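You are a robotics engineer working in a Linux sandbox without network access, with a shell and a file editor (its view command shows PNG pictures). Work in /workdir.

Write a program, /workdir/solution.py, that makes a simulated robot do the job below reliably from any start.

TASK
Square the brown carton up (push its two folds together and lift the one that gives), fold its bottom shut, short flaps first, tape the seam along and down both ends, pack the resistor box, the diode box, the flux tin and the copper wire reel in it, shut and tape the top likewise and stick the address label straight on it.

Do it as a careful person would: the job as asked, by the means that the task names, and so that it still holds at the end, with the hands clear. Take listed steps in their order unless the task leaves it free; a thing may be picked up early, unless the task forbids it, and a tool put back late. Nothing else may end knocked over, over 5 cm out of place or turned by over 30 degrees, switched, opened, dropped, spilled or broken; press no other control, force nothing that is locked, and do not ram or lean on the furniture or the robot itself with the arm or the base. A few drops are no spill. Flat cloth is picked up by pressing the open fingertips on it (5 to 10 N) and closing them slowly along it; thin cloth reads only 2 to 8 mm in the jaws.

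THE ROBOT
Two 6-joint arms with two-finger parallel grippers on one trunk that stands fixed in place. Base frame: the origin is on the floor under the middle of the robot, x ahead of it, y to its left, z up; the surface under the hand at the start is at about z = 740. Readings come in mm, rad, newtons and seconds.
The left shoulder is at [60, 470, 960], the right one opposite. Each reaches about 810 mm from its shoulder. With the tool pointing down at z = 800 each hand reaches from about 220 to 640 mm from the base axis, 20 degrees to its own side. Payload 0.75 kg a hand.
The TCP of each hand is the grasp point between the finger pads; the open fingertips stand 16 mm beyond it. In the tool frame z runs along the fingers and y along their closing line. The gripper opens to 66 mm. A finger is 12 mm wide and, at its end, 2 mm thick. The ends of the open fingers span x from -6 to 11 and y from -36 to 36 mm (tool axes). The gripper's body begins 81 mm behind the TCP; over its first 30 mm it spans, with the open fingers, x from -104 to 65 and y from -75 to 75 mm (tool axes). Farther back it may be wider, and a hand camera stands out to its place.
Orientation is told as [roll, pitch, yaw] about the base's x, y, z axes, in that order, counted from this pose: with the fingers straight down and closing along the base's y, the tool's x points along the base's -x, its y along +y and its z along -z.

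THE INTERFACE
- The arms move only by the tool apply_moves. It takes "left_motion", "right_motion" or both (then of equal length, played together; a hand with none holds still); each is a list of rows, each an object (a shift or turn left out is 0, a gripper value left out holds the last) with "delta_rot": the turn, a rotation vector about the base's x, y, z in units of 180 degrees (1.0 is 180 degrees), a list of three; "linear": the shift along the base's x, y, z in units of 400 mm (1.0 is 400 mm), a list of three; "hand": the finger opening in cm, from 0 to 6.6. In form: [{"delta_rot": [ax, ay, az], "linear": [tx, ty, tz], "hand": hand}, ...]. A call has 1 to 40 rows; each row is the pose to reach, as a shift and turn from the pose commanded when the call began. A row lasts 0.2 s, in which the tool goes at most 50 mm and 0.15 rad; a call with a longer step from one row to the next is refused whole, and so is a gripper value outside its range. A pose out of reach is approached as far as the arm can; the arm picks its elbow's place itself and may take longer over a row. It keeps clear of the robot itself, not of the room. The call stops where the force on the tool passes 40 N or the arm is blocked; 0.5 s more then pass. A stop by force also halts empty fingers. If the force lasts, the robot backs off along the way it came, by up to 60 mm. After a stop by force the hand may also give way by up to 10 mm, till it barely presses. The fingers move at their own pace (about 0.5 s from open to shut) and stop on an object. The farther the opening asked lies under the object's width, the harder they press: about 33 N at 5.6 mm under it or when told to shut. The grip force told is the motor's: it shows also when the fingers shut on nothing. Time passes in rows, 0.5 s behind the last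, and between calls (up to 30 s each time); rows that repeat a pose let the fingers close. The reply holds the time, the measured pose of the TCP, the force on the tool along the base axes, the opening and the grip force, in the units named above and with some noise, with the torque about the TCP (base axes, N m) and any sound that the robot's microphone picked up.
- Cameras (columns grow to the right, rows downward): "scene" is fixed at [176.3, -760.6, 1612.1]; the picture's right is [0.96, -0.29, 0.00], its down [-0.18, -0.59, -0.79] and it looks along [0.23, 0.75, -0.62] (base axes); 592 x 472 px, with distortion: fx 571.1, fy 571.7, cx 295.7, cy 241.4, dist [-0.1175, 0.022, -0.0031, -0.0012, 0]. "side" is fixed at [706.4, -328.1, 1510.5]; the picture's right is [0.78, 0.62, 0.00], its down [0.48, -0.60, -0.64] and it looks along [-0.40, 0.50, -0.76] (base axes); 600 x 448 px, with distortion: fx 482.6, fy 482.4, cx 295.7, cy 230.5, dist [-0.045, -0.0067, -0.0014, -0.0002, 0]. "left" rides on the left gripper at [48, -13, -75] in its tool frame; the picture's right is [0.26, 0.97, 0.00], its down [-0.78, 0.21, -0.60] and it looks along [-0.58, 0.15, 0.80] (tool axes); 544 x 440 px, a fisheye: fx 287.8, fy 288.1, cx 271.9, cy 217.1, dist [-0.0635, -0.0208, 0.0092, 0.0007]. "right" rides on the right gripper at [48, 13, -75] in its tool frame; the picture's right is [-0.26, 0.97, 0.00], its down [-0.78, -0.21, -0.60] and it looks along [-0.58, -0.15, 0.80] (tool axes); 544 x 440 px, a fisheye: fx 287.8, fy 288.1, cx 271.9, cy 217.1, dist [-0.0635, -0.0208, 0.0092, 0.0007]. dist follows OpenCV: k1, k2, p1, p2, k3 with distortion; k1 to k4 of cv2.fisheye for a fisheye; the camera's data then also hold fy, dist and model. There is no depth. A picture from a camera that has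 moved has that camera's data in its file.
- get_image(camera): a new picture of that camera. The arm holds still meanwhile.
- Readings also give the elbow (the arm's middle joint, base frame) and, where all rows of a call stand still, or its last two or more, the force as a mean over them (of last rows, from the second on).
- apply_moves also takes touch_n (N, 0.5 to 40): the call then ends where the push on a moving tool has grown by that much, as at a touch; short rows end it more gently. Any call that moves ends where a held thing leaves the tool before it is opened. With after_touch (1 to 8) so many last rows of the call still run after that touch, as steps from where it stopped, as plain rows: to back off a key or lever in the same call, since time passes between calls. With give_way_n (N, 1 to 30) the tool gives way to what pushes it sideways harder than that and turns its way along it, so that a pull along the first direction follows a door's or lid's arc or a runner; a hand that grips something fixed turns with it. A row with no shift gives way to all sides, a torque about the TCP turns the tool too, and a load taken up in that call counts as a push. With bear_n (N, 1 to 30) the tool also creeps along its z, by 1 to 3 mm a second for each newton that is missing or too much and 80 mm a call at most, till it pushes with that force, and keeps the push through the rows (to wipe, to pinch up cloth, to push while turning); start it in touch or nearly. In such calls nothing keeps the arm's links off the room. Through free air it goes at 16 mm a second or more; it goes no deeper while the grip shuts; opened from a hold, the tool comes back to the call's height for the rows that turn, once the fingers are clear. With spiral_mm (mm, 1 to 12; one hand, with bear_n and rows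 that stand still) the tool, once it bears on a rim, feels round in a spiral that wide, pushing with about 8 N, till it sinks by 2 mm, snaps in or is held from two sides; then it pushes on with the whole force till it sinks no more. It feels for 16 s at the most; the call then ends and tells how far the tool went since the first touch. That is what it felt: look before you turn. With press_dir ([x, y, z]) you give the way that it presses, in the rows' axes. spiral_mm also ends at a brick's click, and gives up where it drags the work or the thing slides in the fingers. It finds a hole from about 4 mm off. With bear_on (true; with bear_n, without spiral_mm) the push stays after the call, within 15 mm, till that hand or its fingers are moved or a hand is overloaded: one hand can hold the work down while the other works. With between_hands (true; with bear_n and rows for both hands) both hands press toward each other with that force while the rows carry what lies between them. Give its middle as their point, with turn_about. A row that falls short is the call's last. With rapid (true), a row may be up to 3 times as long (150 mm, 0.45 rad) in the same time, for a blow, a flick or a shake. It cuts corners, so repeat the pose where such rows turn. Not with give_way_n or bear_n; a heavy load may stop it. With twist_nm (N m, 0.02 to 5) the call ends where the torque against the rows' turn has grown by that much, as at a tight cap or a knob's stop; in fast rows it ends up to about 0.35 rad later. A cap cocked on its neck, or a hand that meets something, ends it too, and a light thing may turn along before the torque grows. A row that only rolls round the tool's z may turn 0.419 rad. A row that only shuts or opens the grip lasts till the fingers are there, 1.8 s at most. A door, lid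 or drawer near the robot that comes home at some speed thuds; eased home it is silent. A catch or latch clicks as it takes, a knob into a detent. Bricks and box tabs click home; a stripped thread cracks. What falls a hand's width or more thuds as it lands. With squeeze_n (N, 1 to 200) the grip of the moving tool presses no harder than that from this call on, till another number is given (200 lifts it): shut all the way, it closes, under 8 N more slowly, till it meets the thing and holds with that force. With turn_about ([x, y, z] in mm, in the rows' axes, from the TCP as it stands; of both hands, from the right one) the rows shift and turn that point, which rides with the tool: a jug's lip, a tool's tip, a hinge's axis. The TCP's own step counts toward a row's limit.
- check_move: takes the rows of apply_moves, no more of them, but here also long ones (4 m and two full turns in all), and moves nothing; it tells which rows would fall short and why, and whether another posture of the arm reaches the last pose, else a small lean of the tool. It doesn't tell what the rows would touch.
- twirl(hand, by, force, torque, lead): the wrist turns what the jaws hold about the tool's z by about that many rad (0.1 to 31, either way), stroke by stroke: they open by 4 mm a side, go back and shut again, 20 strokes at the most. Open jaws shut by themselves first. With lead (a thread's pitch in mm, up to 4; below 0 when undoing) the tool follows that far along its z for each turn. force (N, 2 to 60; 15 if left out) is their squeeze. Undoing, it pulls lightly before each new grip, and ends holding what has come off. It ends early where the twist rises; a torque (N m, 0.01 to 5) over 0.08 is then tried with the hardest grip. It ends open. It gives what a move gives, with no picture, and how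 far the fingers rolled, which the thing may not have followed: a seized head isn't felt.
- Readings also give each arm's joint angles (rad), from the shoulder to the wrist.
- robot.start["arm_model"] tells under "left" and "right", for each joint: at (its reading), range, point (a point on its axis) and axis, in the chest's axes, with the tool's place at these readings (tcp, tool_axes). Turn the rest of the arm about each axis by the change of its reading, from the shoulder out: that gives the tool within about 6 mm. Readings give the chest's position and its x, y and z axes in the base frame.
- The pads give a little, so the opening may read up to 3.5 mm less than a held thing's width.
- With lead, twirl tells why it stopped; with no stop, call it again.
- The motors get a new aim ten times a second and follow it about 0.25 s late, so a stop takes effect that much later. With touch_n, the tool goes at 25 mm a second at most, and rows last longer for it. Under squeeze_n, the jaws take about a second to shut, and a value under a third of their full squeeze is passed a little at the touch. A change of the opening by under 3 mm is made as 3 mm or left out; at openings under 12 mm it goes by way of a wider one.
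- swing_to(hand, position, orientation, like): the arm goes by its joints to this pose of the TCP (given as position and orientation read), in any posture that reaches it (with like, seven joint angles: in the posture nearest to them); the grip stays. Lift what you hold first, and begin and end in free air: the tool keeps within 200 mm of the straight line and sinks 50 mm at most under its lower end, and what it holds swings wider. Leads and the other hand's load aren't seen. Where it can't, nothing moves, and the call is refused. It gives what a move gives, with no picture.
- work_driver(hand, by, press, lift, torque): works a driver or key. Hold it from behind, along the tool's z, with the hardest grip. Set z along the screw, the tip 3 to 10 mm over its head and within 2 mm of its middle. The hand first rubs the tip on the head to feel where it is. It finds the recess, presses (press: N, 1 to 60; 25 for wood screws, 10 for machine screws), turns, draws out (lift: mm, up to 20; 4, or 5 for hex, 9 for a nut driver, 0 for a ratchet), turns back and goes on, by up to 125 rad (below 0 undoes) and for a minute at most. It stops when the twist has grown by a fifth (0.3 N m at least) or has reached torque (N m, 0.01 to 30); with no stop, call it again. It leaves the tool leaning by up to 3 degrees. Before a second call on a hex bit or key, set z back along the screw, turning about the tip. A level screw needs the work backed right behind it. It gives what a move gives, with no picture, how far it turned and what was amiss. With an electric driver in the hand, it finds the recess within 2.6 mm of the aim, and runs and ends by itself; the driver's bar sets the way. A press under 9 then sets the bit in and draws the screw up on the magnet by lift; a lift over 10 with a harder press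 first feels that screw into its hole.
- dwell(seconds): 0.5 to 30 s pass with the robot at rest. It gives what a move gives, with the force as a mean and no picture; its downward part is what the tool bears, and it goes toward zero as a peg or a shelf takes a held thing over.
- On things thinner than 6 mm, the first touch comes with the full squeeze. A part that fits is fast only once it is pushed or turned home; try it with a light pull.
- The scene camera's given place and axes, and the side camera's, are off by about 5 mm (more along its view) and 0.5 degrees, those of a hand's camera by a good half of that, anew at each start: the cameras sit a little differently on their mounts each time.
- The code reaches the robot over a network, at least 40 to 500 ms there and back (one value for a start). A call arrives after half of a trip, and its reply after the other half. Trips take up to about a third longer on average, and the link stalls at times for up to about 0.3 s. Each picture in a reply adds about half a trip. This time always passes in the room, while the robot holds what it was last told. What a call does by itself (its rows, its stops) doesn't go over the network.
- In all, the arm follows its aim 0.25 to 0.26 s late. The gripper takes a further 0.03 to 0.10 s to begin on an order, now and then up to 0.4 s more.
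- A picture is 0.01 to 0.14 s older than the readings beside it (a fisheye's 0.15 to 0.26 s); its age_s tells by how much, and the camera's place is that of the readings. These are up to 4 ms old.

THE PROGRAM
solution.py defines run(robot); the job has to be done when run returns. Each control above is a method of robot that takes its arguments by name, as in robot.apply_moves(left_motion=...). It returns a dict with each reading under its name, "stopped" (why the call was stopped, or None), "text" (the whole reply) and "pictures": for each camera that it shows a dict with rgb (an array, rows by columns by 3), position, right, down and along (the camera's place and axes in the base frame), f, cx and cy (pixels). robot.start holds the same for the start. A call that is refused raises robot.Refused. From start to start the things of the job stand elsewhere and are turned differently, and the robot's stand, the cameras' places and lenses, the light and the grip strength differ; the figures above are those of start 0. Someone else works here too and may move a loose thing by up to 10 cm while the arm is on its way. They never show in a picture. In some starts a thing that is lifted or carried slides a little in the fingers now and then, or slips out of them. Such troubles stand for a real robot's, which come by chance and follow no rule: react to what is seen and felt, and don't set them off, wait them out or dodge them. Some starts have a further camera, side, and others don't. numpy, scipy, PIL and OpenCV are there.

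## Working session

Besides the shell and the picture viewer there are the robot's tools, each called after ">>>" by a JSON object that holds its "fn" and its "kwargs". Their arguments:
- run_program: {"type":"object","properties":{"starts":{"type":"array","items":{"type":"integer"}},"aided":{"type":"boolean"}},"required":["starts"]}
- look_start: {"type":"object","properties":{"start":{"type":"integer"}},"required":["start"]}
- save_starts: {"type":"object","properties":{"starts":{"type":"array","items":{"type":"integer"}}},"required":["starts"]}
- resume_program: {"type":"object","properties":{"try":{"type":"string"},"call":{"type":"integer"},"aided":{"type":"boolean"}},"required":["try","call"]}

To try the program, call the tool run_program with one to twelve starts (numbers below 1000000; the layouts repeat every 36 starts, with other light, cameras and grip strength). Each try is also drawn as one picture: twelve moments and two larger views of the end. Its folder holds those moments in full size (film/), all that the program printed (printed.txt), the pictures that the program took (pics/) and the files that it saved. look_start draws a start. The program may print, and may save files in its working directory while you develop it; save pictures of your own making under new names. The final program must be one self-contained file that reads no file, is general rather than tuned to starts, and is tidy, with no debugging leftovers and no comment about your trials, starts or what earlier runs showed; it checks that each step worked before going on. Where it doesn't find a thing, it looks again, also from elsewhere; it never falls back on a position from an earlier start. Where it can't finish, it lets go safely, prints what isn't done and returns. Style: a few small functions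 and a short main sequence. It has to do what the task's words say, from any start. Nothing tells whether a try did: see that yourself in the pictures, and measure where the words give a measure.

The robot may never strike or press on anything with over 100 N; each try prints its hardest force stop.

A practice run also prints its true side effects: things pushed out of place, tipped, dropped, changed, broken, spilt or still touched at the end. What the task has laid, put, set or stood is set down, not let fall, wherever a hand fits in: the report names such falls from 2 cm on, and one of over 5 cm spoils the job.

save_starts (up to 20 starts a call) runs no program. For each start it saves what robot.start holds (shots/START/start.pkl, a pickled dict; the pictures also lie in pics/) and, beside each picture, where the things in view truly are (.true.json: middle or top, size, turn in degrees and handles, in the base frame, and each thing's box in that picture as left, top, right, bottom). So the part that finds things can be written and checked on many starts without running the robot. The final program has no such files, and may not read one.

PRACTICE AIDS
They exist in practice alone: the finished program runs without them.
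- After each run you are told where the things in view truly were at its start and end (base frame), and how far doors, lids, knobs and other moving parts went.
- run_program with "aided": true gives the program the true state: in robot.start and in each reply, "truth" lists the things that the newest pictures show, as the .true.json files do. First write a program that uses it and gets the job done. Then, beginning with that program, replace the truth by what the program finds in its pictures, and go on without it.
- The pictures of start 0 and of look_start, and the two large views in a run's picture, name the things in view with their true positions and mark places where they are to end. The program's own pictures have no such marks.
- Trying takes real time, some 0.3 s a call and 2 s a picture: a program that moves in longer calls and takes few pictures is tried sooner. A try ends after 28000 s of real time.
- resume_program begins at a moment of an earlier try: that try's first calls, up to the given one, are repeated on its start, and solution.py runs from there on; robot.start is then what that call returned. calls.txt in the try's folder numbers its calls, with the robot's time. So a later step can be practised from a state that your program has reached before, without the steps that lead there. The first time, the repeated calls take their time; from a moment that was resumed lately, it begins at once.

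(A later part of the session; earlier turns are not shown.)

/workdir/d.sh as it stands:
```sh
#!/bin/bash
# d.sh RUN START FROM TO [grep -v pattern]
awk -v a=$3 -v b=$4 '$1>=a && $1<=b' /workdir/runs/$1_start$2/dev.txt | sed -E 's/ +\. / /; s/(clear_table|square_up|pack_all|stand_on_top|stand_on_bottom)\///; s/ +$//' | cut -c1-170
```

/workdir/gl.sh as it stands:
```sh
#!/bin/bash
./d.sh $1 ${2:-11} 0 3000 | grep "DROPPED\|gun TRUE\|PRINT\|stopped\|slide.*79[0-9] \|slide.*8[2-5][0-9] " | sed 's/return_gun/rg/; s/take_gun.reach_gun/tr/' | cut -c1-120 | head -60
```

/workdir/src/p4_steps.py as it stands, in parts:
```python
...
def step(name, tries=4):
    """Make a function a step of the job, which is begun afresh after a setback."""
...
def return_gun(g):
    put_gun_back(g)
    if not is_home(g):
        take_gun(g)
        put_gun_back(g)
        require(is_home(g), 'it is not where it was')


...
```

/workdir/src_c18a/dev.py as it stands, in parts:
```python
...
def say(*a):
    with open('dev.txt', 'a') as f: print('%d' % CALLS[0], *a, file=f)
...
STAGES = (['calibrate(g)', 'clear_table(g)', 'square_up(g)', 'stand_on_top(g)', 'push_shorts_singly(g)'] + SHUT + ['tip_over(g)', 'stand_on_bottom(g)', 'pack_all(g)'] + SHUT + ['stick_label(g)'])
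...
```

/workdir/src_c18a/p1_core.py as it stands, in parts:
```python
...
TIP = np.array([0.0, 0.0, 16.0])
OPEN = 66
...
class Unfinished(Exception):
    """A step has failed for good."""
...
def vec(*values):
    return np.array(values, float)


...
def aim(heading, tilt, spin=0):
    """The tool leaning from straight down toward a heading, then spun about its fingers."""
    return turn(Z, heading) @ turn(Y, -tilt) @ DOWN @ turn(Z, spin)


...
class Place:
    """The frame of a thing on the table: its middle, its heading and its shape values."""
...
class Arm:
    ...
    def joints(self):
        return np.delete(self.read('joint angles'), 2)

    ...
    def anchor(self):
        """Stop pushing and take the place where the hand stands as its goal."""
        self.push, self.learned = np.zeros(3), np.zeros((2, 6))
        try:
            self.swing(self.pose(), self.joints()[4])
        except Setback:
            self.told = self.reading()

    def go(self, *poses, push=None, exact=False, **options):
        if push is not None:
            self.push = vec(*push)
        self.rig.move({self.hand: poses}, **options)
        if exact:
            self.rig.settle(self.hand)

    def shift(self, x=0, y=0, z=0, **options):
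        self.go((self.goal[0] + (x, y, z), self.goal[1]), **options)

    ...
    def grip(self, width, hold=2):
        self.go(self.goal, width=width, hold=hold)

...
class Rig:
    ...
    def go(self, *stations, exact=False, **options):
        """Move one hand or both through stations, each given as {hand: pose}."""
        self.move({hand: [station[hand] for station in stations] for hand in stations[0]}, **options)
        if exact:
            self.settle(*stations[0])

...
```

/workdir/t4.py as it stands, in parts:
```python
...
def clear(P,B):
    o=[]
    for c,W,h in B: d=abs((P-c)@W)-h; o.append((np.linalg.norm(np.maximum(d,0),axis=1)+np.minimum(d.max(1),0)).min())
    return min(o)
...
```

```bash
cd /workdir; ./d.sh 119 3008 504 720 | grep "TRUE\|PRINT\|set_down.*,7[5-8][0-9] \|pick t.*,75[0-9] " | sed 's/pack_goods.//; s/ q[0-9,]* [0-9.]*s$//' | cut -c1-140; ./d.sh 119 3003 528 536 | cut -c1-140;  ./d.sh 119 3005 112 126 | cut -c1-140; ./d.sh 119 3004 100 118 | cut -c1-140
```

```text
504 pack/pick t1092 l 437,0,754 e-2,1,0 F5,-6,-2 w0
504 PRINT pack the goods: it is not in the fingers
516 unpacked/find_carton carton TRUE 351,287,792 y5 lstanding s92 c1 n0 f0 r-48 l-51 t0 GOT 345,286,792 y5 lstanding s92 c1 n-1 f1 r-50 l-53
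519 unpacked packed resistor box TRUE 349,-29,755 y1  GOT None
519 unpacked packed diode box TRUE 423,99,754 y12  GOT None
519 unpacked packed flux tin TRUE 426,-81,753 y2  GOT None
519 unpacked packed copper wire reel TRUE 338,-101,756 y170  GOT None
525 find_goods/find_good good resistor box TRUE 349,-29,755 y1  GOT 342,-31,755 y1 
525 find_goods/find_good good diode box TRUE 423,99,754 y12  GOT 417,86,754 y-170 
525 find_goods/find_good good flux tin TRUE 426,-81,753 y2  GOT 418,-83,753 y0 
525 find_goods/find_good good copper wire reel TRUE 338,-101,756 y170  GOT 333,-102,756 y0 
529 pack/pick/find_good good flux tin TRUE 426,-81,753 y2  GOT 417,-80,753 y0 
537 pack/pick t1151 l 420,-83,754 e0,0,-1 F0,0,0 w50
544 pack/set_down t1168 l 301,330,763 e-1,3,-2 F-1,-3,9 w50
545 pack/set_down t1171 l 302,331,763 e-1,2,-2 F0,-1,0 w61
553 unpacked/find_carton carton TRUE 351,287,792 y5 lstanding s92 c1 n0 f0 r-48 l-51 t0 GOT 346,286,792 y5 lstanding s92 c1 n-2 f1 r-50 l-53
556 unpacked packed resistor box TRUE 349,-29,755 y1  GOT None
556 unpacked packed diode box TRUE 423,99,754 y12  GOT None
556 unpacked packed flux tin TRUE 305,328,760 y130  GOT 300,328,761 y0 
556 unpacked packed copper wire reel TRUE 338,-101,756 y170  GOT None
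562 find_goods/find_good good resistor box TRUE 349,-29,755 y1  GOT 342,-31,755 y1 
562 find_goods/find_good good diode box TRUE 423,99,754 y12  GOT 417,86,754 y-172 
562 find_goods/find_good good copper wire reel TRUE 338,-101,756 y170  GOT 333,-102,756 y0 
566 pack/pick/find_good good copper wire reel TRUE 338,-101,756 y170  GOT 332,-100,756 y0 
573 pack/pick t1228 l 330,-104,758 e0,0,0 F4,-6,0 w51
578 pack/set_down t1244 l 366,339,766 e2,-1,1 F0,-1,1 w51
579 pack/set_down t1245 l 366,339,766 e2,-1,1 F1,0,3 w62
587 unpacked/find_carton carton TRUE 351,287,792 y5 lstanding s92 c1 n0 f0 r-48 l-51 t0 GOT 345,286,792 y5 lstanding s92 c1 n-1 f1 r-50 l-53
590 unpacked packed resistor box TRUE 349,-29,755 y1  GOT None
590 unpacked packed diode box TRUE 423,99,754 y12  GOT None
590 unpacked packed copper wire reel TRUE 373,337,763 y-2  GOT 364,336,764 y0 
596 find_goods/find_good good resistor box TRUE 349,-29,755 y1  GOT 343,-31,755 y1 
596 find_goods/find_good good diode box TRUE 423,99,754 y12  GOT 417,86,754 y-171 
600 pack/pick/find_good good resistor box TRUE 349,-29,755 y1  GOT 339,-29,755 y0 
606 pack/pick t1310 l 356,-29,756 e-1,1,0 F-2,3,5 w48
611 pack/set_down t1322 l 315,239,765 e0,-1,0 F2,-1,2 w48
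612 pack/set_down t1323 l 315,239,765 e0,-1,0 F0,1,2 w59
620 unpacked/find_carton carton TRUE 351,287,792 y5 lstanding s92 c1 n0 f0 r-48 l-51 t0 GOT 345,286,792 y5 lstanding s92 c1 n-1 f1 r-50 l-53
623 unpacked packed resistor box TRUE 317,254,762 y-84  GOT 310,254,763 y-84 
623 unpacked packed diode box TRUE 423,99,754 y12  GOT None
629 find_goods/find_good good diode box TRUE 423,99,754 y12  GOT 416,86,754 y-171 
629 park/find_goods/find_good good diode box TRUE 423,99,754 y12  GOT 416,86,754 y-171 
633 park/pick/find_good good diode box TRUE 423,99,754 y12  GOT 416,98,754 y12 
640 park/pick t1382 l 429,100,754 e-1,1,0 F-1,0,8 w42
646 park/set_down t1395 l 385,2,754 e2,-1,1 F-2,4,4 w42
647 park/set_down t1397 l 386,2,753 e1,-2,2 F-1,1,1 w53
655 park/find_good good diode box TRUE 393,15,754 y-90  GOT 386,13,754 y-90 
659 pack/pick/find_good good diode box TRUE 393,15,754 y-90  GOT 386,16,754 y-90 
666 pack/pick t1434 l 386,4,753 e0,-1,1 F0,1,5 w42
673 pack/set_down t1448 l 388,233,778 e-4,6,-15 F-9,8,27 w42
674 pack/set_down t1450 l 389,233,779 e-5,6,-16 F0,0,0 w53  left hand out of reach, approached as far as the arm can: row 1 (row 1: the arm 
675 pack/set_down t1451 l 389,233,779 e0,0,0 F0,0,0 w53
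676 PRINT pack the goods: a pose was out of reach
690 unpacked/find_carton carton TRUE 354,279,792 y3 lstanding s92 c1 n0 f0 r-55 l-51 t0 GOT 348,278,792 y4 lstanding s92 c1 n-1 f1 r-57 l-53
693 unpacked packed diode box TRUE 392,240,761 y-87  GOT 383,241,762 y-87 
704 haul/find_carton carton TRUE 378,181,792 y30 lstanding s92 c1 n0 f0 r-55 l-51 t0 GOT 372,180,792 y30 lstanding s92 c1 n0 f1 r-55 l-52
718 fold_shorts/find_carton carton TRUE 378,181,792 y30 lstanding s92 c1 n56 f51 r-55 l-51 t0 GOT 371,180,792 y30 lstanding s92 c1 n59 f52 r
528 pack_goods/pack/pick/find_good good flux tin TRUE 393,-95,753 y74  GOT 394,-95,753 y0  q150 0.1s
529 pack_goods/pack/pick t1153 l 394,-100,834 e3,1,-2 F-5,7,1 w66
530 pack_goods/pack/pick/straddle t1154 l 394,-100,787 e2,0,0 F-1,1,1 w66
531 pack_goods/pack/pick/straddle t1155 l 397,-98,786 e0,-1,1 F-3,7,1 w66
532 pack_goods/pack/pick/straddle t1157 l 398,-99,753 e-1,-1,-1 F-5,6,1 w66
533 pack_goods/pack/pick/straddle t1158 l 397,-99,751 e0,-1,1 F2,-2,2 w66
534 pack_goods/pack/pick t1160 l 397,-98,750 e0,-1,2 F1,-3,1 w0
534 PRINT pack the goods: it is not in the fingers
535 withdraw/release t1161 l 397,-97,749 e0,0,0 F-1,1,-1 w0
536 withdraw/release t1163 l 396,-98,749 e1,0,1 F-1,2,0 w15
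112 park/find_good good resistor box TRUE 382,-31,755 y-29  GOT 386,-36,755 y-29  q39,133 4.5s
112 park/find_goods/find_good good resistor box TRUE 382,-31,755 y-29  GOT 386,-36,755 y-29  q39,133 4.4s
112 park/find_goods/find_good good diode box TRUE 493,31,754 y30  GOT 498,24,754 y29  q85,104 4.5s
112 park/find_goods/find_good good flux tin TRUE 467,-61,753 y-115  GOT 469,-67,753 y0  q27,164 0.3s
112 park/find_goods/find_good good copper wire reel TRUE 352,-98,756 y-175  GOT 355,-101,756 y0  q45,173 0.3s
113 park/pick t291 l 332,429,1078 e-2,1,2 F4,0,2 w66
114 park/pick t294 r 462,3,862 e2,1,-1 F1,2,2 w66
116 park/pick/find_good good diode box TRUE 493,31,754 y30  GOT 498,24,754 y29  q148 2.4s
117 park/pick t300 r 508,29,835 e1,1,-1 F-8,-9,0 w62
118 park/pick/straddle t301 r 508,28,789 e1,2,-1 F0,0,2 w62
119 park/pick/straddle t302 r 510,31,789 e-1,-1,0 F-5,-8,1 w62
120 park/pick/straddle t304 r 509,30,752 e0,0,2 F-7,-8,2 w62
121 park/pick/straddle t305 r 509,30,755 e0,0,-1 F5,7,-4 w62
122 park/pick t307 r 508,31,756 e1,0,-2 F8,10,-3 w0
122 PRINT move the diode box out of the way: it is not in the fingers
123 withdraw/release t308 l 329,430,1077 e0,0,0 F1,-1,1 w66
124 withdraw/release t309 r 508,30,757 e0,0,0 F2,1,-1 w0
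125 withdraw/release t311 r 508,30,757 e0,0,-1 F-4,-6,0 w15
126 withdraw/release t314 r 487,19,862 e-1,0,-1 F-1,-2,-3 w15
100 park/set_down t214 l 391,-21,867 e0,0,-1 F-5,9,-2 w48
101 park/set_down t215 l 391,-21,801 e0,0,0 F1,0,2 w48
102 park/set_down t217 l 391,-24,763 e0,2,-6 F0,-2,6 w48
103 park/set_down t219 l 390,-22,758 e1,0,-1 F0,0,2 w59
104 park/set_down t220 l 390,-23,797 e0,1,-1 F0,0,-4 w59
105 park/set_down t221 l 389,-23,866 e2,2,0 F0,-1,-2 w59
106 park/find_good t223 l 408,214,1050 e0,1,2 F5,-3,2 w66
107 park/find_good t227 r 378,-52,1019 e1,1,-1 F-7,-9,-5 w66
111 park/find_good good resistor box TRUE 412,-36,773 y-32  GOT 414,-35,755 y-27  q0,117 4.4s
111 PRINT move the resistor box out of the way: it is not where it was put
112 withdraw/release t235 l 407,217,1050 e0,-1,-1 F1,0,0 w66
113 withdraw/release t236 r 379,-50,1019 e0,0,0 F3,5,3 w66
114 withdraw/release t236 l 407,217,1050 e0,0,0 F1,-2,0 w66
115 withdraw/release t237 r 379,-50,1019 e0,0,0 F2,3,0 w66
116 park/find_goods/find_good t238 l 408,215,1053 e0,0,-2 F-3,2,-2 w66
117 park/find_goods/find_good t240 r 378,-52,1020 e1,0,-2 F-4,-5,-2 w66
```

```bash
cd /workdir; ./d.sh 119 3004 72 150 | grep "TRUE\|PRINT\|set_down.*,7[5-8][0-9] \|pick t.*,75[0-9] " | sed 's/pack_goods.//; s/ q[0-9,]* [0-9.]*s$//' | cut -c1-140
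```

```text
72 find_things/find_gun gun TRUE 445,603,769 y-1 t0 GOT 451,601,769 y-1 f1
78 find_things/find_carton carton TRUE 458,328,746 y-10 llying s2 c0 n0 f0 r0 l0 t1 GOT 462,328,745 y-10 llying s2 c0 n0 f0 r0 l0
81 find_things/find_label label TRUE 561,-16,815 y-26  GOT 565,-19,815 y-26 
87 find_things/find_good good resistor box TRUE 337,94,755 y-112  GOT 340,92,755 y-112 
87 find_things/find_good good diode box TRUE 450,80,754 y122  GOT 453,77,754 y122 
87 find_things/find_good good flux tin TRUE 446,-62,753 y159  GOT 447,-65,753 y0 
87 find_things/find_good good copper wire reel TRUE 327,-60,756 y-68  GOT 330,-63,756 y0 
87 park/find_goods/find_good good resistor box TRUE 337,94,755 y-112  GOT 340,92,755 y-112 
87 park/find_goods/find_good good diode box TRUE 450,80,754 y122  GOT 453,77,754 y122 
87 park/find_goods/find_good good flux tin TRUE 446,-62,753 y159  GOT 447,-65,753 y0 
87 park/find_goods/find_good good copper wire reel TRUE 327,-60,756 y-68  GOT 330,-63,756 y0 
91 park/pick/find_good good resistor box TRUE 337,94,755 y-112  GOT 340,92,755 y-112 
98 park/pick t209 l 335,78,756 e-1,-1,0 F0,1,6 w48
102 park/set_down t217 l 391,-24,763 e0,2,-6 F0,-2,6 w48
103 park/set_down t219 l 390,-22,758 e1,0,-1 F0,0,2 w59
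111 park/find_good good resistor box TRUE 412,-36,773 y-32  GOT 414,-35,755 y-27 
111 PRINT move the resistor box out of the way: it is not where it was put
121 park/find_goods/find_good good resistor box TRUE 412,-36,773 y-32  GOT 414,-34,755 y-27 
121 park/find_goods/find_good good diode box TRUE 450,80,754 y122  GOT 454,77,754 y121 
121 park/find_goods/find_good good flux tin TRUE 448,-63,753 y159  GOT 450,-66,753 y0 
121 park/find_goods/find_good good copper wire reel TRUE 327,-60,756 y-68  GOT 330,-63,756 y0 
125 park/pick/find_good good resistor box TRUE 412,-36,773 y-32  GOT 413,-39,755 y-34 
136 park/pick t274 r 401,-31,757 e-1,1,-1 F-2,0,-1 w48
140 park/set_down t281 r 390,-18,757 e0,0,0 F1,2,2 w48
141 park/set_down t283 r 389,-17,757 e1,-1,0 F0,0,2 w60
149 park/find_good good resistor box TRUE 389,-34,755 y-87  GOT 392,-38,755 y-87 
149 park/find_goods/find_good good resistor box TRUE 389,-34,755 y-87  GOT 392,-38,755 y-87 
149 park/find_goods/find_good good diode box TRUE 450,80,754 y122  GOT 454,77,754 y122 
149 park/find_goods/find_good good flux tin TRUE 448,-63,753 y159  GOT 449,-67,753 y0 
149 park/find_goods/find_good good copper wire reel TRUE 327,-60,756 y-68  GOT 330,-63,756 y0 
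```

```bash
cd /workdir; cat > src/x7.py <<'EOF'
def expt(g):
    for a in g.arms.values(): a.q = a.joints()
    for a in g.arms.values(): a.anchor()
    g.gun = home = g.gun_home; g.grip = None
    g.carton = Place((384, 184, g.carton.p[2]), 35, **dict(g.carton.shape, left=90, right=90)); g.holding.clear(); g.left.lever = TIP
    arm = g.left
    return_gun(g)
    for trial in TRIALS:
        step('take')(take_gun)(g); arm.go((vec(440, 400, 1190), aim(-45, 32)), mm=20)
        arm.go((vec(*trial[:3]), aim(*trial[3:])), mm=20)
        arm.grip(OPEN); arm.weight, g.grip = 0, None; g.gun = home
        arm.shift(-20, -10, 40)
        say('DROPPED', trial)
        return_gun(g)
    raise Unfinished('end')
TRIALS = [(540, 560, 1110, -5, 45), (530, 520, 1130, -10, 42), (500, 480, 1150, -25, 38), (550, 580, 1090, 0, 46), (480, 450, 1160, -35, 35), (520, 500, 1100, -15, 42)]
STAGES[7] = 'expt(g)'
EOF
python3 mk.py resume=119_start3000:7 x=x7 quit=30; sed -n 392,397p runs/119_start3000/calls.txt | cut -c1-150
```

```text
resume 119_start3000 call 313
392 802.0 s apply_moves
393 804.9 s apply_moves
394 805.8 s swing_to
395 808.9 s apply_moves
396 810.0 s dwell
397 810.2 s get_image
```

>>> {"fn": "resume_program", "kwargs": {"try": "119_start3000", "call": 394, "aided": true}}

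```text
start 3000: the program ran to its end; ended at 1796 s after 499 calls; force stops 0; side effects: none; picture: runs/120_start3000/film.png
truly, at the start (base frame, mm): resistor box middle [322.0, 54.0, 755.0], turned -87.0 degrees; brown carton inside top [395.0, 395.0, 818.0], turned -90.0 degrees; diode box middle [410.0, 62.0, 754.0], turned -94.0 degrees; flux tin middle [455.0, -38.0, 753.0], turned -156.0 degrees; copper wire reel middle [320.0, -46.0, 756.0], turned -90.0 degrees; address label middle [545.0, 25.0, 815.0], turned -90.0 degrees; brown carton front bottom flap middle [351.0, 395.0, 742.0], turned to 0.0 degrees (shut 90.0, open 0.0); brown carton left bottom flap middle [355.0, 430.0, 748.0], turned to 0.0 degrees (shut 90.0, open 0.0); brown carton back bottom flap middle [351.0, 245.0, 751.0], turned to 0.0 degrees (shut 90.0, open 0.0); brown carton left wall middle [440.0, 430.0, 748.0], turned to 2.0 degrees (shut 90.0, open 0.0); brown carton back wall middle [440.0, 245.0, 751.0], turned to 178.0 degrees (shut 90.0, open 0.0); brown carton right bottom flap middle [355.0, 210.0, 744.0], turned to -0.0 degrees (shut 90.0, open 0.0); brown carton right wall middle [440.0, 210.0, 744.0], turned to 2.0 degrees (shut 90.0, open 0.0); brown carton left top flap middle [525.0, 430.0, 748.0], turned to 0.0 degrees (shut 90.0, open 0.0); brown carton front top flap middle [529.0, 395.0, 742.0], turned to 0.0 degrees (shut 90.0, open 0.0); brown carton back top flap middle [529.0, 245.0, 751.0], turned to 0.0 degrees (shut 90.0, open 0.0)
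truly, at the end (base frame, mm): brown carton middle [432.0, 61.0, 866.0], turned 16.0 degrees; resistor box middle [624.0, 178.0, 755.0], turned -90.0 degrees; brown carton inside top [411.0, 135.0, 911.0], turned 16.0 degrees; diode box middle [390.0, -19.0, 754.0], turned -90.0 degrees; flux tin middle [455.0, -38.0, 753.0], turned -156.0 degrees; copper wire reel middle [320.0, -46.0, 756.0], turned -90.0 degrees; address label middle [545.0, 25.0, 815.0], turned -90.0 degrees; red tape gun middle [446.0, 595.0, 769.0], turned 2.0 degrees; green banana plug middle [298.0, -175.0, 746.0], turned 90.0 degrees; red banana plug middle [360.0, -177.0, 746.0], turned 90.0 degrees; black banana plug middle [329.0, -142.0, 746.0], turned 90.0 degrees; brown carton back wall middle [396.0, 210.0, 866.0], turned to 92.6 degrees (shut 90.0, open 0.0); yellow banana plug middle [422.0, -173.0, 746.0], turned 90.0 degrees; blue banana plug middle [391.0, -139.0, 746.0], turned 90.0 degrees; brown carton back bottom flap middle [406.0, 174.0, 917.0], turned to 90.2 degrees (shut 90.0, open 0.0); brown carton back top flap middle [396.0, 209.0, 778.0], turned to 1.5 degrees (shut 90.0, open 0.0)
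truly, parts that move: brown carton front bottom flap turns from 90 (shut) to 0 (open) degrees: 0 at the start, -2.3 to 90.5 on the way, 90.5 at the end; brown carton left bottom flap turns from 90 (shut) to 0 (open) degrees: 0 at the start, 0 to 166.6 on the way, 97 at the end; brown carton back bottom flap turns from 90 (shut) to 0 (open) degrees: 0 at the start, -7.8 to 90.6 on the way, 90.2 at the end; brown carton left wall turns from 90 (shut) to 0 (open) degrees: 2 at the start, 2 to 135 on the way, 87.4 at the end; brown carton back wall turns from 90 (shut) to 0 (open) degrees: 178 at the start, 45 to 178 on the way, 92.6 at the end; brown carton right bottom flap turns from 90 (shut) to 0 (open) degrees: -0 at the start, -0 to 163.6 on the way, 97.8 at the end; brown carton right wall turns from 90 (shut) to 0 (open) degrees: 2 at the start, 2 to 135 on the way, 87.4 at the end; brown carton left top flap turns from 90 (shut) to 0 (open) degrees: 0 at the start, 0 to 0 on the way, 0 at the end
377 take: stopped in row 10 (left hand): the held thing left the tool; the commanded pose is now the measured one
773 put the tape gun back: stopped in row 6 (left hand): the held thing left the tool; the commanded pose is now the measured one
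812 Not done: end stage 7
```

```bash
cd /workdir; ./d.sh 120 3000 0 3000 | grep "DROPPED\|gun TRUE\|PRINT\|stopped" | sed 's/return_gun/rg/; s/take_gun.reach_gun/tr/; s/find_gun gun//; s/ [0-9.]*s$//' | cut -c1-110
```

```text
318 rg/is_home/ TRUE 504,546,789 y-46 t90 GOT 501,551,793 y-40 f0 q100
321 rg/tr/ TRUE 504,546,789 y-46 t90 GOT 500,547,793 y-43 f0 q126
334 rg/tr/ TRUE 429,471,769 y-74 t0 GOT 419,475,769 y-73 f1 q141
364 rg/is_home/ TRUE 447,593,769 y0 t0 GOT 434,595,769 y1 f1 q159
367 tr/ TRUE 447,593,769 y0 t0 GOT 434,595,769 y1 f1 q159
375 take_gun t944 l 397,576,869 e128,1,78 F1,0,0 w0 stopped in row 10 (left hand): the held thing left the too
377 PRINT take: stopped in row 10 (left hand): the held thing left the tool; the commanded pose is now the mea
384 tr/ TRUE 459,576,769 y0 t0 GOT 445,579,769 y1 f1 q159
404 DROPPED (540, 560, 1110, -5, 45)
407 rg/is_home/ TRUE 440,561,789 y-7 t90 GOT 434,564,793 y-6 f0 q159
410 rg/tr/ TRUE 440,561,789 y-7 t90 GOT 435,566,793 y-5 f0 q152
423 rg/tr/ TRUE 418,458,769 y-31 t0 GOT 407,461,769 y-30 f1 q146
455 rg/is_home/ TRUE 445,592,769 y1 t0 GOT 432,594,769 y2 f1 q159
458 tr/ TRUE 445,592,769 y1 t0 GOT 432,594,769 y2 f1 q163
475 DROPPED (530, 520, 1130, -10, 42)
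478 rg/is_home/ TRUE 466,498,767 y76 t176 GOT None q61
481 rg/is_home/ TRUE 466,498,767 y76 t176 GOT 454,496,767 y75 f-1 q112
484 rg/tr/ TRUE 466,498,767 y76 t176 GOT 458,502,767 y74 f-1 q121
518 rg/is_home/ TRUE 446,595,769 y2 t0 GOT 433,596,769 y2 f1 q162
521 tr/ TRUE 446,595,769 y2 t0 GOT 433,596,769 y2 f1 q157
539 DROPPED (500, 480, 1150, -25, 38)
542 rg/is_home/ TRUE 549,505,767 y-76 t176 GOT None q51
545 rg/is_home/ TRUE 549,505,767 y-76 t176 GOT 542,502,767 y-70 f-1 q94
548 rg/tr/ TRUE 549,505,767 y-76 t176 GOT 524,508,767 y-74 f-1 q105
561 rg/tr/ TRUE 540,446,767 y-76 t176 GOT 529,454,767 y-72 f-1 q104
588 rg/is_home/ TRUE 448,596,769 y1 t0 GOT 435,597,769 y2 f1 q163
591 tr/ TRUE 448,596,769 y1 t0 GOT 435,597,769 y2 f1 q160
610 DROPPED (550, 580, 1090, 0, 46)
613 rg/is_home/ TRUE 438,380,767 y-168 t176 GOT 436,387,767 y-164 f-1 q98
616 rg/tr/ TRUE 438,380,767 y-168 t176 GOT 433,385,767 y-168 f-1 q102
647 rg/is_home/ TRUE 447,595,769 y2 t0 GOT 434,596,769 y2 f1 q161
650 tr/ TRUE 447,595,769 y2 t0 GOT 434,597,769 y2 f1 q161
668 DROPPED (480, 450, 1160, -35, 35)
671 rg/is_home/ TRUE 436,547,769 y-126 t0 GOT 428,552,769 y-126 f1 q144
674 rg/tr/ TRUE 436,547,769 y-126 t0 GOT 428,551,769 y-125 f1 q146
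687 rg/tr/ TRUE 433,502,769 y-127 t0 GOT 425,506,769 y-126 f1 q145
721 rg/is_home/ TRUE 445,592,769 y2 t0 GOT 431,593,769 y3 f1 q161
724 tr/ TRUE 445,592,769 y2 t0 GOT 432,594,769 y3 f1 q162
744 DROPPED (520, 500, 1100, -15, 42)
747 rg/is_home/ TRUE 460,365,769 y-13 t0 GOT 449,370,769 y-13 f1 q127
750 rg/tr/ TRUE 460,365,769 y-13 t0 GOT 449,368,769 y-12 f1 q150
763 rg/tr/ TRUE 470,396,769 y-13 t0 GOT 458,399,769 y-12 f1 q148
771 rg/take_gun t1721 l 396,393,834 e145,-31,113 F0,0,1 w0 stopped in row 6 (left hand): the held thing left t
773 PRINT put the tape gun back: stopped in row 6 (left hand): the held thing left the tool; the commanded pos
780 rg/is_home/ TRUE 471,389,769 y-9 t0 GOT 460,392,769 y-8 f1 q152
783 rg/tr/ TRUE 471,389,769 y-9 t0 GOT 460,392,769 y-8 f1 q153
812 rg/is_home/ TRUE 446,595,769 y2 t0 GOT 433,596,769 y2 f1 q161
812 PRINT Not done: end stage 7
```

```bash
cd /workdir; awk 'length>120 {print FILENAME": "FNR}' src/p*.py; python3 mk.py quit=12; cp -r src src_c18b
```

```text
(no output)
```

>>> {"fn": "run_program", "kwargs": {"starts": [2019,3007,3009,3010,3011,3012,3013,3014,3015,3016,3017,3018], "aided": true}}

```text
start 2019: the program ran to its end; ended at 1715 s after 910 calls; force stops 0; side effects: none; picture: runs/121_start2019/film.png
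truly, at the start (base frame, mm): resistor box middle [330.0, 0.0, 755.0], turned -151.0 degrees; brown carton inside top [414.0, 334.0, 818.0], turned -96.0 degrees; diode box middle [479.0, 16.0, 754.0], turned -110.0 degrees; flux tin middle [473.0, -76.0, 753.0], turned 138.0 degrees; copper wire reel middle [341.0, -102.0, 756.0], turned 139.0 degrees; address label middle [584.0, -27.0, 815.0], turned -84.0 degrees; brown carton front bottom flap middle [370.0, 339.0, 742.0], turned to 0.0 degrees (shut 90.0, open 0.0); brown carton left bottom flap middle [377.0, 373.0, 748.0], turned to 0.0 degrees (shut 90.0, open 0.0); brown carton back bottom flap middle [354.0, 190.0, 751.0], turned to 0.0 degrees (shut 90.0, open 0.0); brown carton left wall middle [462.0, 364.0, 748.0], turned to 2.0 degrees (shut 90.0, open 0.0); brown carton back wall middle [442.0, 180.0, 751.0], turned to 178.0 degrees (shut 90.0, open 0.0); brown carton right bottom flap middle [354.0, 154.0, 744.0], turned to -0.0 degrees (shut 90.0, open 0.0); brown carton right wall middle [438.0, 145.0, 744.0], turned to 2.0 degrees (shut 90.0, open 0.0); brown carton left top flap middle [546.0, 355.0, 748.0], turned to 0.0 degrees (shut 90.0, open 0.0); brown carton front top flap middle [546.0, 320.0, 742.0], turned to 0.0 degrees (shut 90.0, open 0.0); brown carton back top flap middle [531.0, 171.0, 751.0], turned to 0.0 degrees (shut 90.0, open 0.0)
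truly, at the end (base frame, mm): brown carton middle [428.0, 118.0, 792.0], turned -147.0 degrees; address label middle [402.0, 148.0, 845.0], turned -57.0 degrees; green banana plug middle [298.0, -225.0, 746.0], turned 90.0 degrees; red banana plug middle [360.0, -227.0, 746.0], turned 90.0 degrees; black banana plug middle [329.0, -192.0, 746.0], turned 90.0 degrees; blue banana plug middle [391.0, -189.0, 746.0], turned 90.0 degrees; yellow banana plug middle [422.0, -223.0, 746.0], turned 90.0 degrees; brown carton back top flap middle [360.0, 211.0, 843.0], turned to 90.2 degrees (shut 90.0, open 0.0); brown carton left top flap middle [447.0, 220.0, 832.0], turned to 100.4 degrees (shut 90.0, open 0.0); brown carton back wall middle [339.0, 243.0, 792.0], turned to 92.6 degrees (shut 90.0, open 0.0); brown carton left wall middle [477.0, 242.0, 792.0], turned to 87.4 degrees (shut 90.0, open 0.0); brown carton front top flap middle [408.0, 150.0, 843.0], turned to 90.6 degrees (shut 90.0, open 0.0); red tape gun middle [467.0, 557.0, 769.0], turned 1.0 degrees; brown carton right top flap middle [321.0, 141.0, 831.0], turned to 101.7 degrees (shut 90.0, open 0.0); brown carton right wall middle [290.0, 119.0, 792.0], turned to 87.4 degrees (shut 90.0, open 0.0); wiring chart middle [687.0, -390.0, 894.0], turned -90.0 degrees
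truly, parts that move: brown carton front bottom flap turns from 90 (shut) to 0 (open) degrees: 0 at the start, -2.8 to 90.6 on the way, 90 at the end; brown carton left bottom flap turns from 90 (shut) to 0 (open) degrees: 0 at the start, 0 to 166.7 on the way, 89.7 at the end; brown carton back bottom flap turns from 90 (shut) to 0 (open) degrees: 0 at the start, -8.1 to 90.7 on the way, 90 at the end; brown carton left wall turns from 90 (shut) to 0 (open) degrees: 2 at the start, 2 to 135 on the way, 87.4 at the end; brown carton back wall turns from 90 (shut) to 0 (open) degrees: 178 at the start, 45 to 178 on the way, 92.6 at the end; brown carton right bottom flap turns from 90 (shut) to 0 (open) degrees: -0 at the start, -0 to 172 on the way, 89.7 at the end; brown carton right wall turns from 90 (shut) to 0 (open) degrees: 2 at the start, 2 to 135 on the way, 87.4 at the end; brown carton left top flap turns from 90 (shut) to 0 (open) degrees: 0 at the start, -9.2 to 167.3 on the way, 100.4 at the end
379 rips [2, 4, 1, 1, 1, 5, 1, 2]
407 bare []
741 tape the seam: stopped in row 10 (left hand): the held thing left the tool; the commanded pose is now the measured one
763 bare [ 1  2  3  4  5  6  7  8 11 13 14 15 16 17 18]
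847 rips [3, 1, 2, 4, 2, 3]
876 bare []
910 DONE t1715

start 3007: the program ran to its end; ended at 1785 s after 869 calls; force stops 0; side effects: none; picture: runs/121_start3007/film.png
truly, at the start (base frame, mm): resistor box middle [322.0, 28.0, 755.0], turned -10.0 degrees; brown carton inside top [393.0, 340.0, 818.0], turned -87.0 degrees; diode box middle [447.0, 18.0, 754.0], turned -138.0 degrees; flux tin middle [478.0, -73.0, 753.0], turned -55.0 degrees; copper wire reel middle [348.0, -57.0, 756.0], turned 129.0 degrees; address label middle [589.0, -52.0, 815.0], turned -71.0 degrees; brown carton left bottom flap middle [351.0, 374.0, 748.0], turned to 0.0 degrees (shut 90.0, open 0.0); brown carton front bottom flap middle [349.0, 338.0, 742.0], turned to 0.0 degrees (shut 90.0, open 0.0); brown carton left wall middle [436.0, 378.0, 748.0], turned to 2.0 degrees (shut 90.0, open 0.0); red tape gun middle [428.0, 538.0, 769.0], turned -1.0 degrees; brown carton left top flap middle [521.0, 381.0, 748.0], turned to 0.0 degrees (shut 90.0, open 0.0); brown carton front top flap middle [526.0, 346.0, 742.0], turned to 0.0 degrees (shut 90.0, open 0.0); brown carton back bottom flap middle [356.0, 189.0, 751.0], turned to 0.0 degrees (shut 90.0, open 0.0); brown carton right bottom flap middle [361.0, 154.0, 744.0], turned to -0.0 degrees (shut 90.0, open 0.0); black banana plug middle [329.0, -191.0, 746.0], turned 90.0 degrees; brown carton back wall middle [444.0, 193.0, 751.0], turned to 178.0 degrees (shut 90.0, open 0.0)
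truly, at the end (base frame, mm): brown carton middle [426.0, 120.0, 792.0], turned -147.0 degrees; address label middle [399.0, 154.0, 845.0], turned -56.0 degrees; green banana plug middle [298.0, -224.0, 746.0], turned 90.0 degrees; red banana plug middle [360.0, -226.0, 746.0], turned 90.0 degrees; black banana plug middle [329.0, -191.0, 746.0], turned 90.0 degrees; brown carton back top flap middle [358.0, 213.0, 843.0], turned to 90.2 degrees (shut 90.0, open 0.0); blue banana plug middle [391.0, -188.0, 746.0], turned 90.0 degrees; yellow banana plug middle [422.0, -222.0, 746.0], turned 90.0 degrees; brown carton left top flap middle [445.0, 221.0, 835.0], turned to 95.8 degrees (shut 90.0, open 0.0); brown carton back wall middle [337.0, 245.0, 792.0], turned to 92.6 degrees (shut 90.0, open 0.0); red tape gun middle [435.0, 538.0, 769.0], turned -1.0 degrees; brown carton front top flap middle [406.0, 152.0, 843.0], turned to 90.5 degrees (shut 90.0, open 0.0); brown carton left wall middle [476.0, 244.0, 792.0], turned to 87.4 degrees (shut 90.0, open 0.0); brown carton right top flap middle [319.0, 143.0, 834.0], turned to 97.0 degrees (shut 90.0, open 0.0); brown carton right wall middle [288.0, 121.0, 792.0], turned to 87.4 degrees (shut 90.0, open 0.0); wiring chart middle [688.0, -390.0, 894.0], turned -90.0 degrees
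truly, parts that move: brown carton left bottom flap turns from 90 (shut) to 0 (open) degrees: 0 at the start, 0 to 166.8 on the way, 89.7 at the end; brown carton front bottom flap turns from 90 (shut) to 0 (open) degrees: 0 at the start, -1.5 to 90.6 on the way, 90 at the end; brown carton left wall turns from 90 (shut) to 0 (open) degrees: 2 at the start, 2 to 135 on the way, 87.4 at the end; brown carton left top flap turns from 90 (shut) to 0 (open) degrees: 0 at the start, -9 to 165.3 on the way, 95.8 at the end; brown carton front top flap turns from 90 (shut) to 0 (open) degrees: 0 at the start, -98.7 to 90.5 on the way, 90.5 at the end; brown carton back bottom flap turns from 90 (shut) to 0 (open) degrees: 0 at the start, -7.7 to 90.7 on the way, 90 at the end; brown carton right bottom flap turns from 90 (shut) to 0 (open) degrees: -0 at the start, -0 to 170.2 on the way, 89.7 at the end; brown carton back wall turns from 90 (shut) to 0 (open) degrees: 178 at the start, 45 to 178 on the way, 92.6 at the end
394 rips [2, 4, 1, 1, 1, 1, 4, 1, 2]
423 bare []
807 rips [3, 1, 1, 2, 4, 2, 3, 1]
836 bare []
869 DONE t1784

start 3009: the program ran to its end; ended at 1886 s after 908 calls; force stops 0; side effects: none; picture: runs/121_start3009/film.png
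truly, at the start (base frame, mm): resistor box middle [304.0, 41.0, 755.0], turned -77.0 degrees; brown carton inside top [455.0, 350.0, 818.0], turned -116.0 degrees; diode box middle [466.0, -55.0, 754.0], turned 100.0 degrees; flux tin middle [580.0, 101.0, 753.0], turned 154.0 degrees; copper wire reel middle [313.0, -118.0, 756.0], turned 109.0 degrees; address label middle [560.0, -25.0, 815.0], turned -110.0 degrees; brown carton back bottom flap middle [350.0, 234.0, 751.0], turned to 0.0 degrees (shut 90.0, open 0.0); brown carton front bottom flap middle [415.0, 369.0, 742.0], turned to 0.0 degrees (shut 90.0, open 0.0); brown carton left bottom flap middle [433.0, 399.0, 748.0], turned to 0.0 degrees (shut 90.0, open 0.0); brown carton back wall middle [430.0, 195.0, 751.0], turned to 178.0 degrees (shut 90.0, open 0.0); brown carton right bottom flap middle [338.0, 200.0, 744.0], turned to -0.0 degrees (shut 90.0, open 0.0); brown carton left wall middle [510.0, 362.0, 748.0], turned to 2.0 degrees (shut 90.0, open 0.0); brown carton right wall middle [415.0, 163.0, 744.0], turned to 2.0 degrees (shut 90.0, open 0.0); brown carton back top flap middle [510.0, 157.0, 751.0], turned to 0.0 degrees (shut 90.0, open 0.0); brown carton front top flap middle [575.0, 292.0, 742.0], turned to 0.0 degrees (shut 90.0, open 0.0); brown carton left top flap middle [587.0, 326.0, 748.0], turned to 0.0 degrees (shut 90.0, open 0.0)
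truly, at the end (base frame, mm): brown carton middle [425.0, 122.0, 792.0], turned -146.0 degrees; address label middle [398.0, 157.0, 845.0], turned -56.0 degrees; green banana plug middle [298.0, -225.0, 746.0], turned 90.0 degrees; red banana plug middle [360.0, -227.0, 746.0], turned 90.0 degrees; black banana plug middle [329.0, -192.0, 746.0], turned 90.0 degrees; brown carton back top flap middle [355.0, 213.0, 843.0], turned to 90.2 degrees (shut 90.0, open 0.0); blue banana plug middle [391.0, -189.0, 746.0], turned 90.0 degrees; yellow banana plug middle [422.0, -223.0, 746.0], turned 90.0 degrees; brown carton left top flap middle [441.0, 224.0, 833.0], turned to 99.4 degrees (shut 90.0, open 0.0); brown carton back wall middle [333.0, 245.0, 792.0], turned to 92.6 degrees (shut 90.0, open 0.0); red tape gun middle [459.0, 538.0, 769.0], turned 0.0 degrees; brown carton left wall middle [472.0, 246.0, 792.0], turned to 87.4 degrees (shut 90.0, open 0.0); brown carton front top flap middle [404.0, 153.0, 843.0], turned to 90.6 degrees (shut 90.0, open 0.0); brown carton right top flap middle [317.0, 143.0, 834.0], turned to 98.0 degrees (shut 90.0, open 0.0); brown carton right wall middle [287.0, 121.0, 792.0], turned to 87.4 degrees (shut 90.0, open 0.0); wiring chart middle [687.0, -390.0, 894.0], turned -90.0 degrees
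truly, parts that move: brown carton back bottom flap turns from 90 (shut) to 0 (open) degrees: 0 at the start, -8.3 to 90.6 on the way, 90 at the end; brown carton front bottom flap turns from 90 (shut) to 0 (open) degrees: 0 at the start, -0.5 to 90.5 on the way, 90 at the end; brown carton left bottom flap turns from 90 (shut) to 0 (open) degrees: 0 at the start, 0 to 163.6 on the way, 89.7 at the end; brown carton back wall turns from 90 (shut) to 0 (open) degrees: 178 at the start, 45 to 178 on the way, 92.6 at the end; brown carton right bottom flap turns from 90 (shut) to 0 (open) degrees: -0 at the start, -0 to 164.8 on the way, 89.7 at the end; brown carton left wall turns from 90 (shut) to 0 (open) degrees: 2 at the start, 2 to 135 on the way, 87.4 at the end; brown carton right wall turns from 90 (shut) to 0 (open) degrees: 2 at the start, 2 to 135 on the way, 87.4 at the end; brown carton back top flap turns from 90 (shut) to 0 (open) degrees: 0 at the start, -96.9 to 90.6 on the way, 90.2 at the end
104 move the resistor box out of the way: it is not in the fingers
434 rips [3, 1, 2, 5, 2, 2]
463 bare []
813 rips [3, 1, 2, 5, 2, 3, 1]
822 put the tape gun back: stopped in row 11 (left hand): the held thing left the tool; the commanded pose is now the measured one
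874 bare []
908 DONE t1885

start 3010: the program ran to its end; ended at 1586 s after 805 calls; force stops 0; side effects: none; picture: runs/121_start3010/film.png
truly, at the start (base frame, mm): resistor box middle [287.0, 18.0, 755.0], turned -78.0 degrees; brown carton inside top [395.0, 345.0, 818.0], turned -90.0 degrees; diode box middle [409.0, 29.0, 754.0], turned -115.0 degrees; flux tin middle [416.0, -98.0, 753.0], turned -76.0 degrees; copper wire reel middle [320.0, -96.0, 756.0], turned -90.0 degrees; address label middle [545.0, -25.0, 815.0], turned -90.0 degrees; brown carton left bottom flap middle [355.0, 380.0, 748.0], turned to 0.0 degrees (shut 90.0, open 0.0); brown carton front bottom flap middle [351.0, 345.0, 742.0], turned to 0.0 degrees (shut 90.0, open 0.0); brown carton back bottom flap middle [351.0, 195.0, 751.0], turned to 0.0 degrees (shut 90.0, open 0.0); black banana plug middle [329.0, -192.0, 746.0], turned 90.0 degrees; brown carton left wall middle [440.0, 380.0, 748.0], turned to 2.0 degrees (shut 90.0, open 0.0); brown carton back wall middle [440.0, 195.0, 751.0], turned to 178.0 degrees (shut 90.0, open 0.0); blue banana plug middle [391.0, -189.0, 746.0], turned 90.0 degrees; brown carton right bottom flap middle [355.0, 160.0, 744.0], turned to -0.0 degrees (shut 90.0, open 0.0); green banana plug middle [298.0, -225.0, 746.0], turned 90.0 degrees; red banana plug middle [360.0, -227.0, 746.0], turned 90.0 degrees
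truly, at the end (base frame, mm): brown carton middle [422.0, 122.0, 792.0], turned -146.0 degrees; address label middle [392.0, 154.0, 845.0], turned -54.0 degrees; green banana plug middle [298.0, -225.0, 746.0], turned 90.0 degrees; red banana plug middle [360.0, -227.0, 746.0], turned 90.0 degrees; black banana plug middle [329.0, -192.0, 746.0], turned 90.0 degrees; brown carton back top flap middle [352.0, 215.0, 843.0], turned to 90.1 degrees (shut 90.0, open 0.0); blue banana plug middle [391.0, -189.0, 746.0], turned 90.0 degrees; yellow banana plug middle [422.0, -223.0, 746.0], turned 90.0 degrees; brown carton left top flap middle [439.0, 224.0, 836.0], turned to 95.3 degrees (shut 90.0, open 0.0); brown carton back wall middle [331.0, 247.0, 792.0], turned to 92.6 degrees (shut 90.0, open 0.0); red tape gun middle [444.0, 547.0, 769.0], turned -2.0 degrees; brown carton front top flap middle [400.0, 154.0, 843.0], turned to 90.5 degrees (shut 90.0, open 0.0); brown carton left wall middle [469.0, 247.0, 792.0], turned to 87.4 degrees (shut 90.0, open 0.0); brown carton right top flap middle [314.0, 145.0, 836.0], turned to 94.5 degrees (shut 90.0, open 0.0); brown carton right wall middle [283.0, 123.0, 792.0], turned to 87.4 degrees (shut 90.0, open 0.0); wiring chart middle [687.0, -390.0, 894.0], turned -90.0 degrees
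truly, parts that move: brown carton left bottom flap turns from 90 (shut) to 0 (open) degrees: 0 at the start, 0 to 163.5 on the way, 89.7 at the end; brown carton front bottom flap turns from 90 (shut) to 0 (open) degrees: 0 at the start, -1.5 to 90.5 on the way, 90 at the end; brown carton back bottom flap turns from 90 (shut) to 0 (open) degrees: 0 at the start, -5.9 to 90.5 on the way, 90 at the end; brown carton left wall turns from 90 (shut) to 0 (open) degrees: 2 at the start, 2 to 135 on the way, 87.4 at the end; brown carton back wall turns from 90 (shut) to 0 (open) degrees: 178 at the start, 45 to 178 on the way, 92.6 at the end; brown carton right bottom flap turns from 90 (shut) to 0 (open) degrees: -0 at the start, -0 to 159.8 on the way, 89.7 at the end; brown carton right wall turns from 90 (shut) to 0 (open) degrees: 2 at the start, 2 to 135 on the way, 87.4 at the end; brown carton right top flap turns from 90 (shut) to 0 (open) degrees: -0 at the start, -0 to 162.6 on the way, 94.5 at the end
360 rips [3, 1, 3, 5, 2, 2]
390 bare []
744 rips [2, 2, 1, 2, 5, 1, 4]
774 bare []
805 DONE t1585

start 3011: the program ran to its end; ended at 1809 s after 806 calls; force stops 0; side effects: none; picture: runs/121_start3011/film.png
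truly, at the start (base frame, mm): resistor box middle [306.0, 105.0, 755.0], turned -119.0 degrees; brown carton inside top [478.0, 312.0, 818.0], turned -79.0 degrees; diode box middle [409.0, 62.0, 754.0], turned 116.0 degrees; flux tin middle [431.0, -81.0, 753.0], turned -70.0 degrees; copper wire reel middle [317.0, -64.0, 756.0], turned -94.0 degrees; address label middle [538.0, -31.0, 815.0], turned -120.0 degrees; brown carton left bottom flap middle [432.0, 339.0, 748.0], turned to 0.0 degrees (shut 90.0, open 0.0); brown carton front bottom flap middle [434.0, 304.0, 742.0], turned to 0.0 degrees (shut 90.0, open 0.0); brown carton left wall middle [515.0, 355.0, 748.0], turned to 2.0 degrees (shut 90.0, open 0.0); brown carton back bottom flap middle [462.0, 157.0, 751.0], turned to 0.0 degrees (shut 90.0, open 0.0); wiring chart middle [688.0, -390.0, 894.0], turned -90.0 degrees; brown carton right bottom flap middle [473.0, 123.0, 744.0], turned to -0.0 degrees (shut 90.0, open 0.0); brown carton back wall middle [550.0, 173.0, 751.0], turned to 178.0 degrees (shut 90.0, open 0.0); brown carton left top flap middle [599.0, 371.0, 748.0], turned to 0.0 degrees (shut 90.0, open 0.0); red tape gun middle [466.0, 557.0, 769.0], turned -1.0 degrees; brown carton front top flap middle [609.0, 337.0, 742.0], turned to 0.0 degrees (shut 90.0, open 0.0)
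truly, at the end (base frame, mm): brown carton middle [424.0, 119.0, 792.0], turned -147.0 degrees; address label middle [400.0, 152.0, 845.0], turned -57.0 degrees; green banana plug middle [298.0, -224.0, 746.0], turned 90.0 degrees; red banana plug middle [360.0, -226.0, 746.0], turned 90.0 degrees; black banana plug middle [329.0, -191.0, 746.0], turned 90.0 degrees; brown carton back top flap middle [356.0, 212.0, 843.0], turned to 90.4 degrees (shut 90.0, open 0.0); blue banana plug middle [391.0, -188.0, 746.0], turned 90.0 degrees; yellow banana plug middle [422.0, -222.0, 746.0], turned 90.0 degrees; brown carton left top flap middle [442.0, 221.0, 834.0], turned to 98.1 degrees (shut 90.0, open 0.0); brown carton back wall middle [335.0, 244.0, 792.0], turned to 92.5 degrees (shut 90.0, open 0.0); brown carton front top flap middle [403.0, 151.0, 843.0], turned to 90.5 degrees (shut 90.0, open 0.0); brown carton left wall middle [473.0, 243.0, 792.0], turned to 87.5 degrees (shut 90.0, open 0.0); brown carton right top flap middle [316.0, 142.0, 833.0], turned to 98.9 degrees (shut 90.0, open 0.0); red tape gun middle [471.0, 554.0, 769.0], turned -1.0 degrees; brown carton right wall middle [286.0, 121.0, 792.0], turned to 87.5 degrees (shut 90.0, open 0.0); wiring chart middle [688.0, -390.0, 894.0], turned -90.0 degrees
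truly, parts that move: brown carton left bottom flap turns from 90 (shut) to 0 (open) degrees: 0 at the start, 0 to 164.1 on the way, 89.7 at the end; brown carton front bottom flap turns from 90 (shut) to 0 (open) degrees: 0 at the start, -1.3 to 90.5 on the way, 90 at the end; brown carton left wall turns from 90 (shut) to 0 (open) degrees: 2 at the start, 2 to 135 on the way, 87.5 at the end; brown carton back bottom flap turns from 90 (shut) to 0 (open) degrees: 0 at the start, -8.5 to 90.6 on the way, 90 at the end; brown carton right bottom flap turns from 90 (shut) to 0 (open) degrees: -0 at the start, -0 to 164.3 on the way, 89.7 at the end; brown carton back wall turns from 90 (shut) to 0 (open) degrees: 178 at the start, 45 to 178 on the way, 92.5 at the end; brown carton left top flap turns from 90 (shut) to 0 (open) degrees: 0 at the start, -10.4 to 163.2 on the way, 98.1 at the end; brown carton front top flap turns from 90 (shut) to 0 (open) degrees: 0 at the start, -99.3 to 90.5 on the way, 90.5 at the end
361 rips [4, 1, 2, 5, 2, 2]
389 bare []
744 rips [3, 1, 2, 5, 2, 3, 1]
773 bare []
806 DONE t1809

start 3012: the program ran to its end; ended at 1767 s after 841 calls; force stops 0; side effects: none; picture: runs/121_start3012/film.png
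truly, at the start (base frame, mm): resistor box middle [359.0, 74.0, 755.0], turned -103.0 degrees; brown carton inside top [445.0, 395.0, 818.0], turned -90.0 degrees; diode box middle [467.0, 33.0, 754.0], turned -85.0 degrees; flux tin middle [447.0, -55.0, 753.0], turned 159.0 degrees; copper wire reel middle [333.0, -67.0, 756.0], turned -12.0 degrees; address label middle [558.0, 74.0, 815.0], turned -93.0 degrees; brown carton left bottom flap middle [405.0, 430.0, 748.0], turned to 0.0 degrees (shut 90.0, open 0.0); brown carton front bottom flap middle [401.0, 395.0, 742.0], turned to 0.0 degrees (shut 90.0, open 0.0); brown carton left wall middle [490.0, 430.0, 748.0], turned to 2.0 degrees (shut 90.0, open 0.0); brown carton back bottom flap middle [401.0, 245.0, 751.0], turned to 0.0 degrees (shut 90.0, open 0.0); red tape gun middle [491.0, 591.0, 769.0], turned 1.0 degrees; brown carton left top flap middle [575.0, 430.0, 748.0], turned to 0.0 degrees (shut 90.0, open 0.0); brown carton back wall middle [490.0, 245.0, 751.0], turned to 178.0 degrees (shut 90.0, open 0.0); brown carton front top flap middle [579.0, 395.0, 742.0], turned to 0.0 degrees (shut 90.0, open 0.0); brown carton back top flap middle [579.0, 245.0, 751.0], turned to 0.0 degrees (shut 90.0, open 0.0); wiring chart middle [737.0, -340.0, 894.0], turned -90.0 degrees
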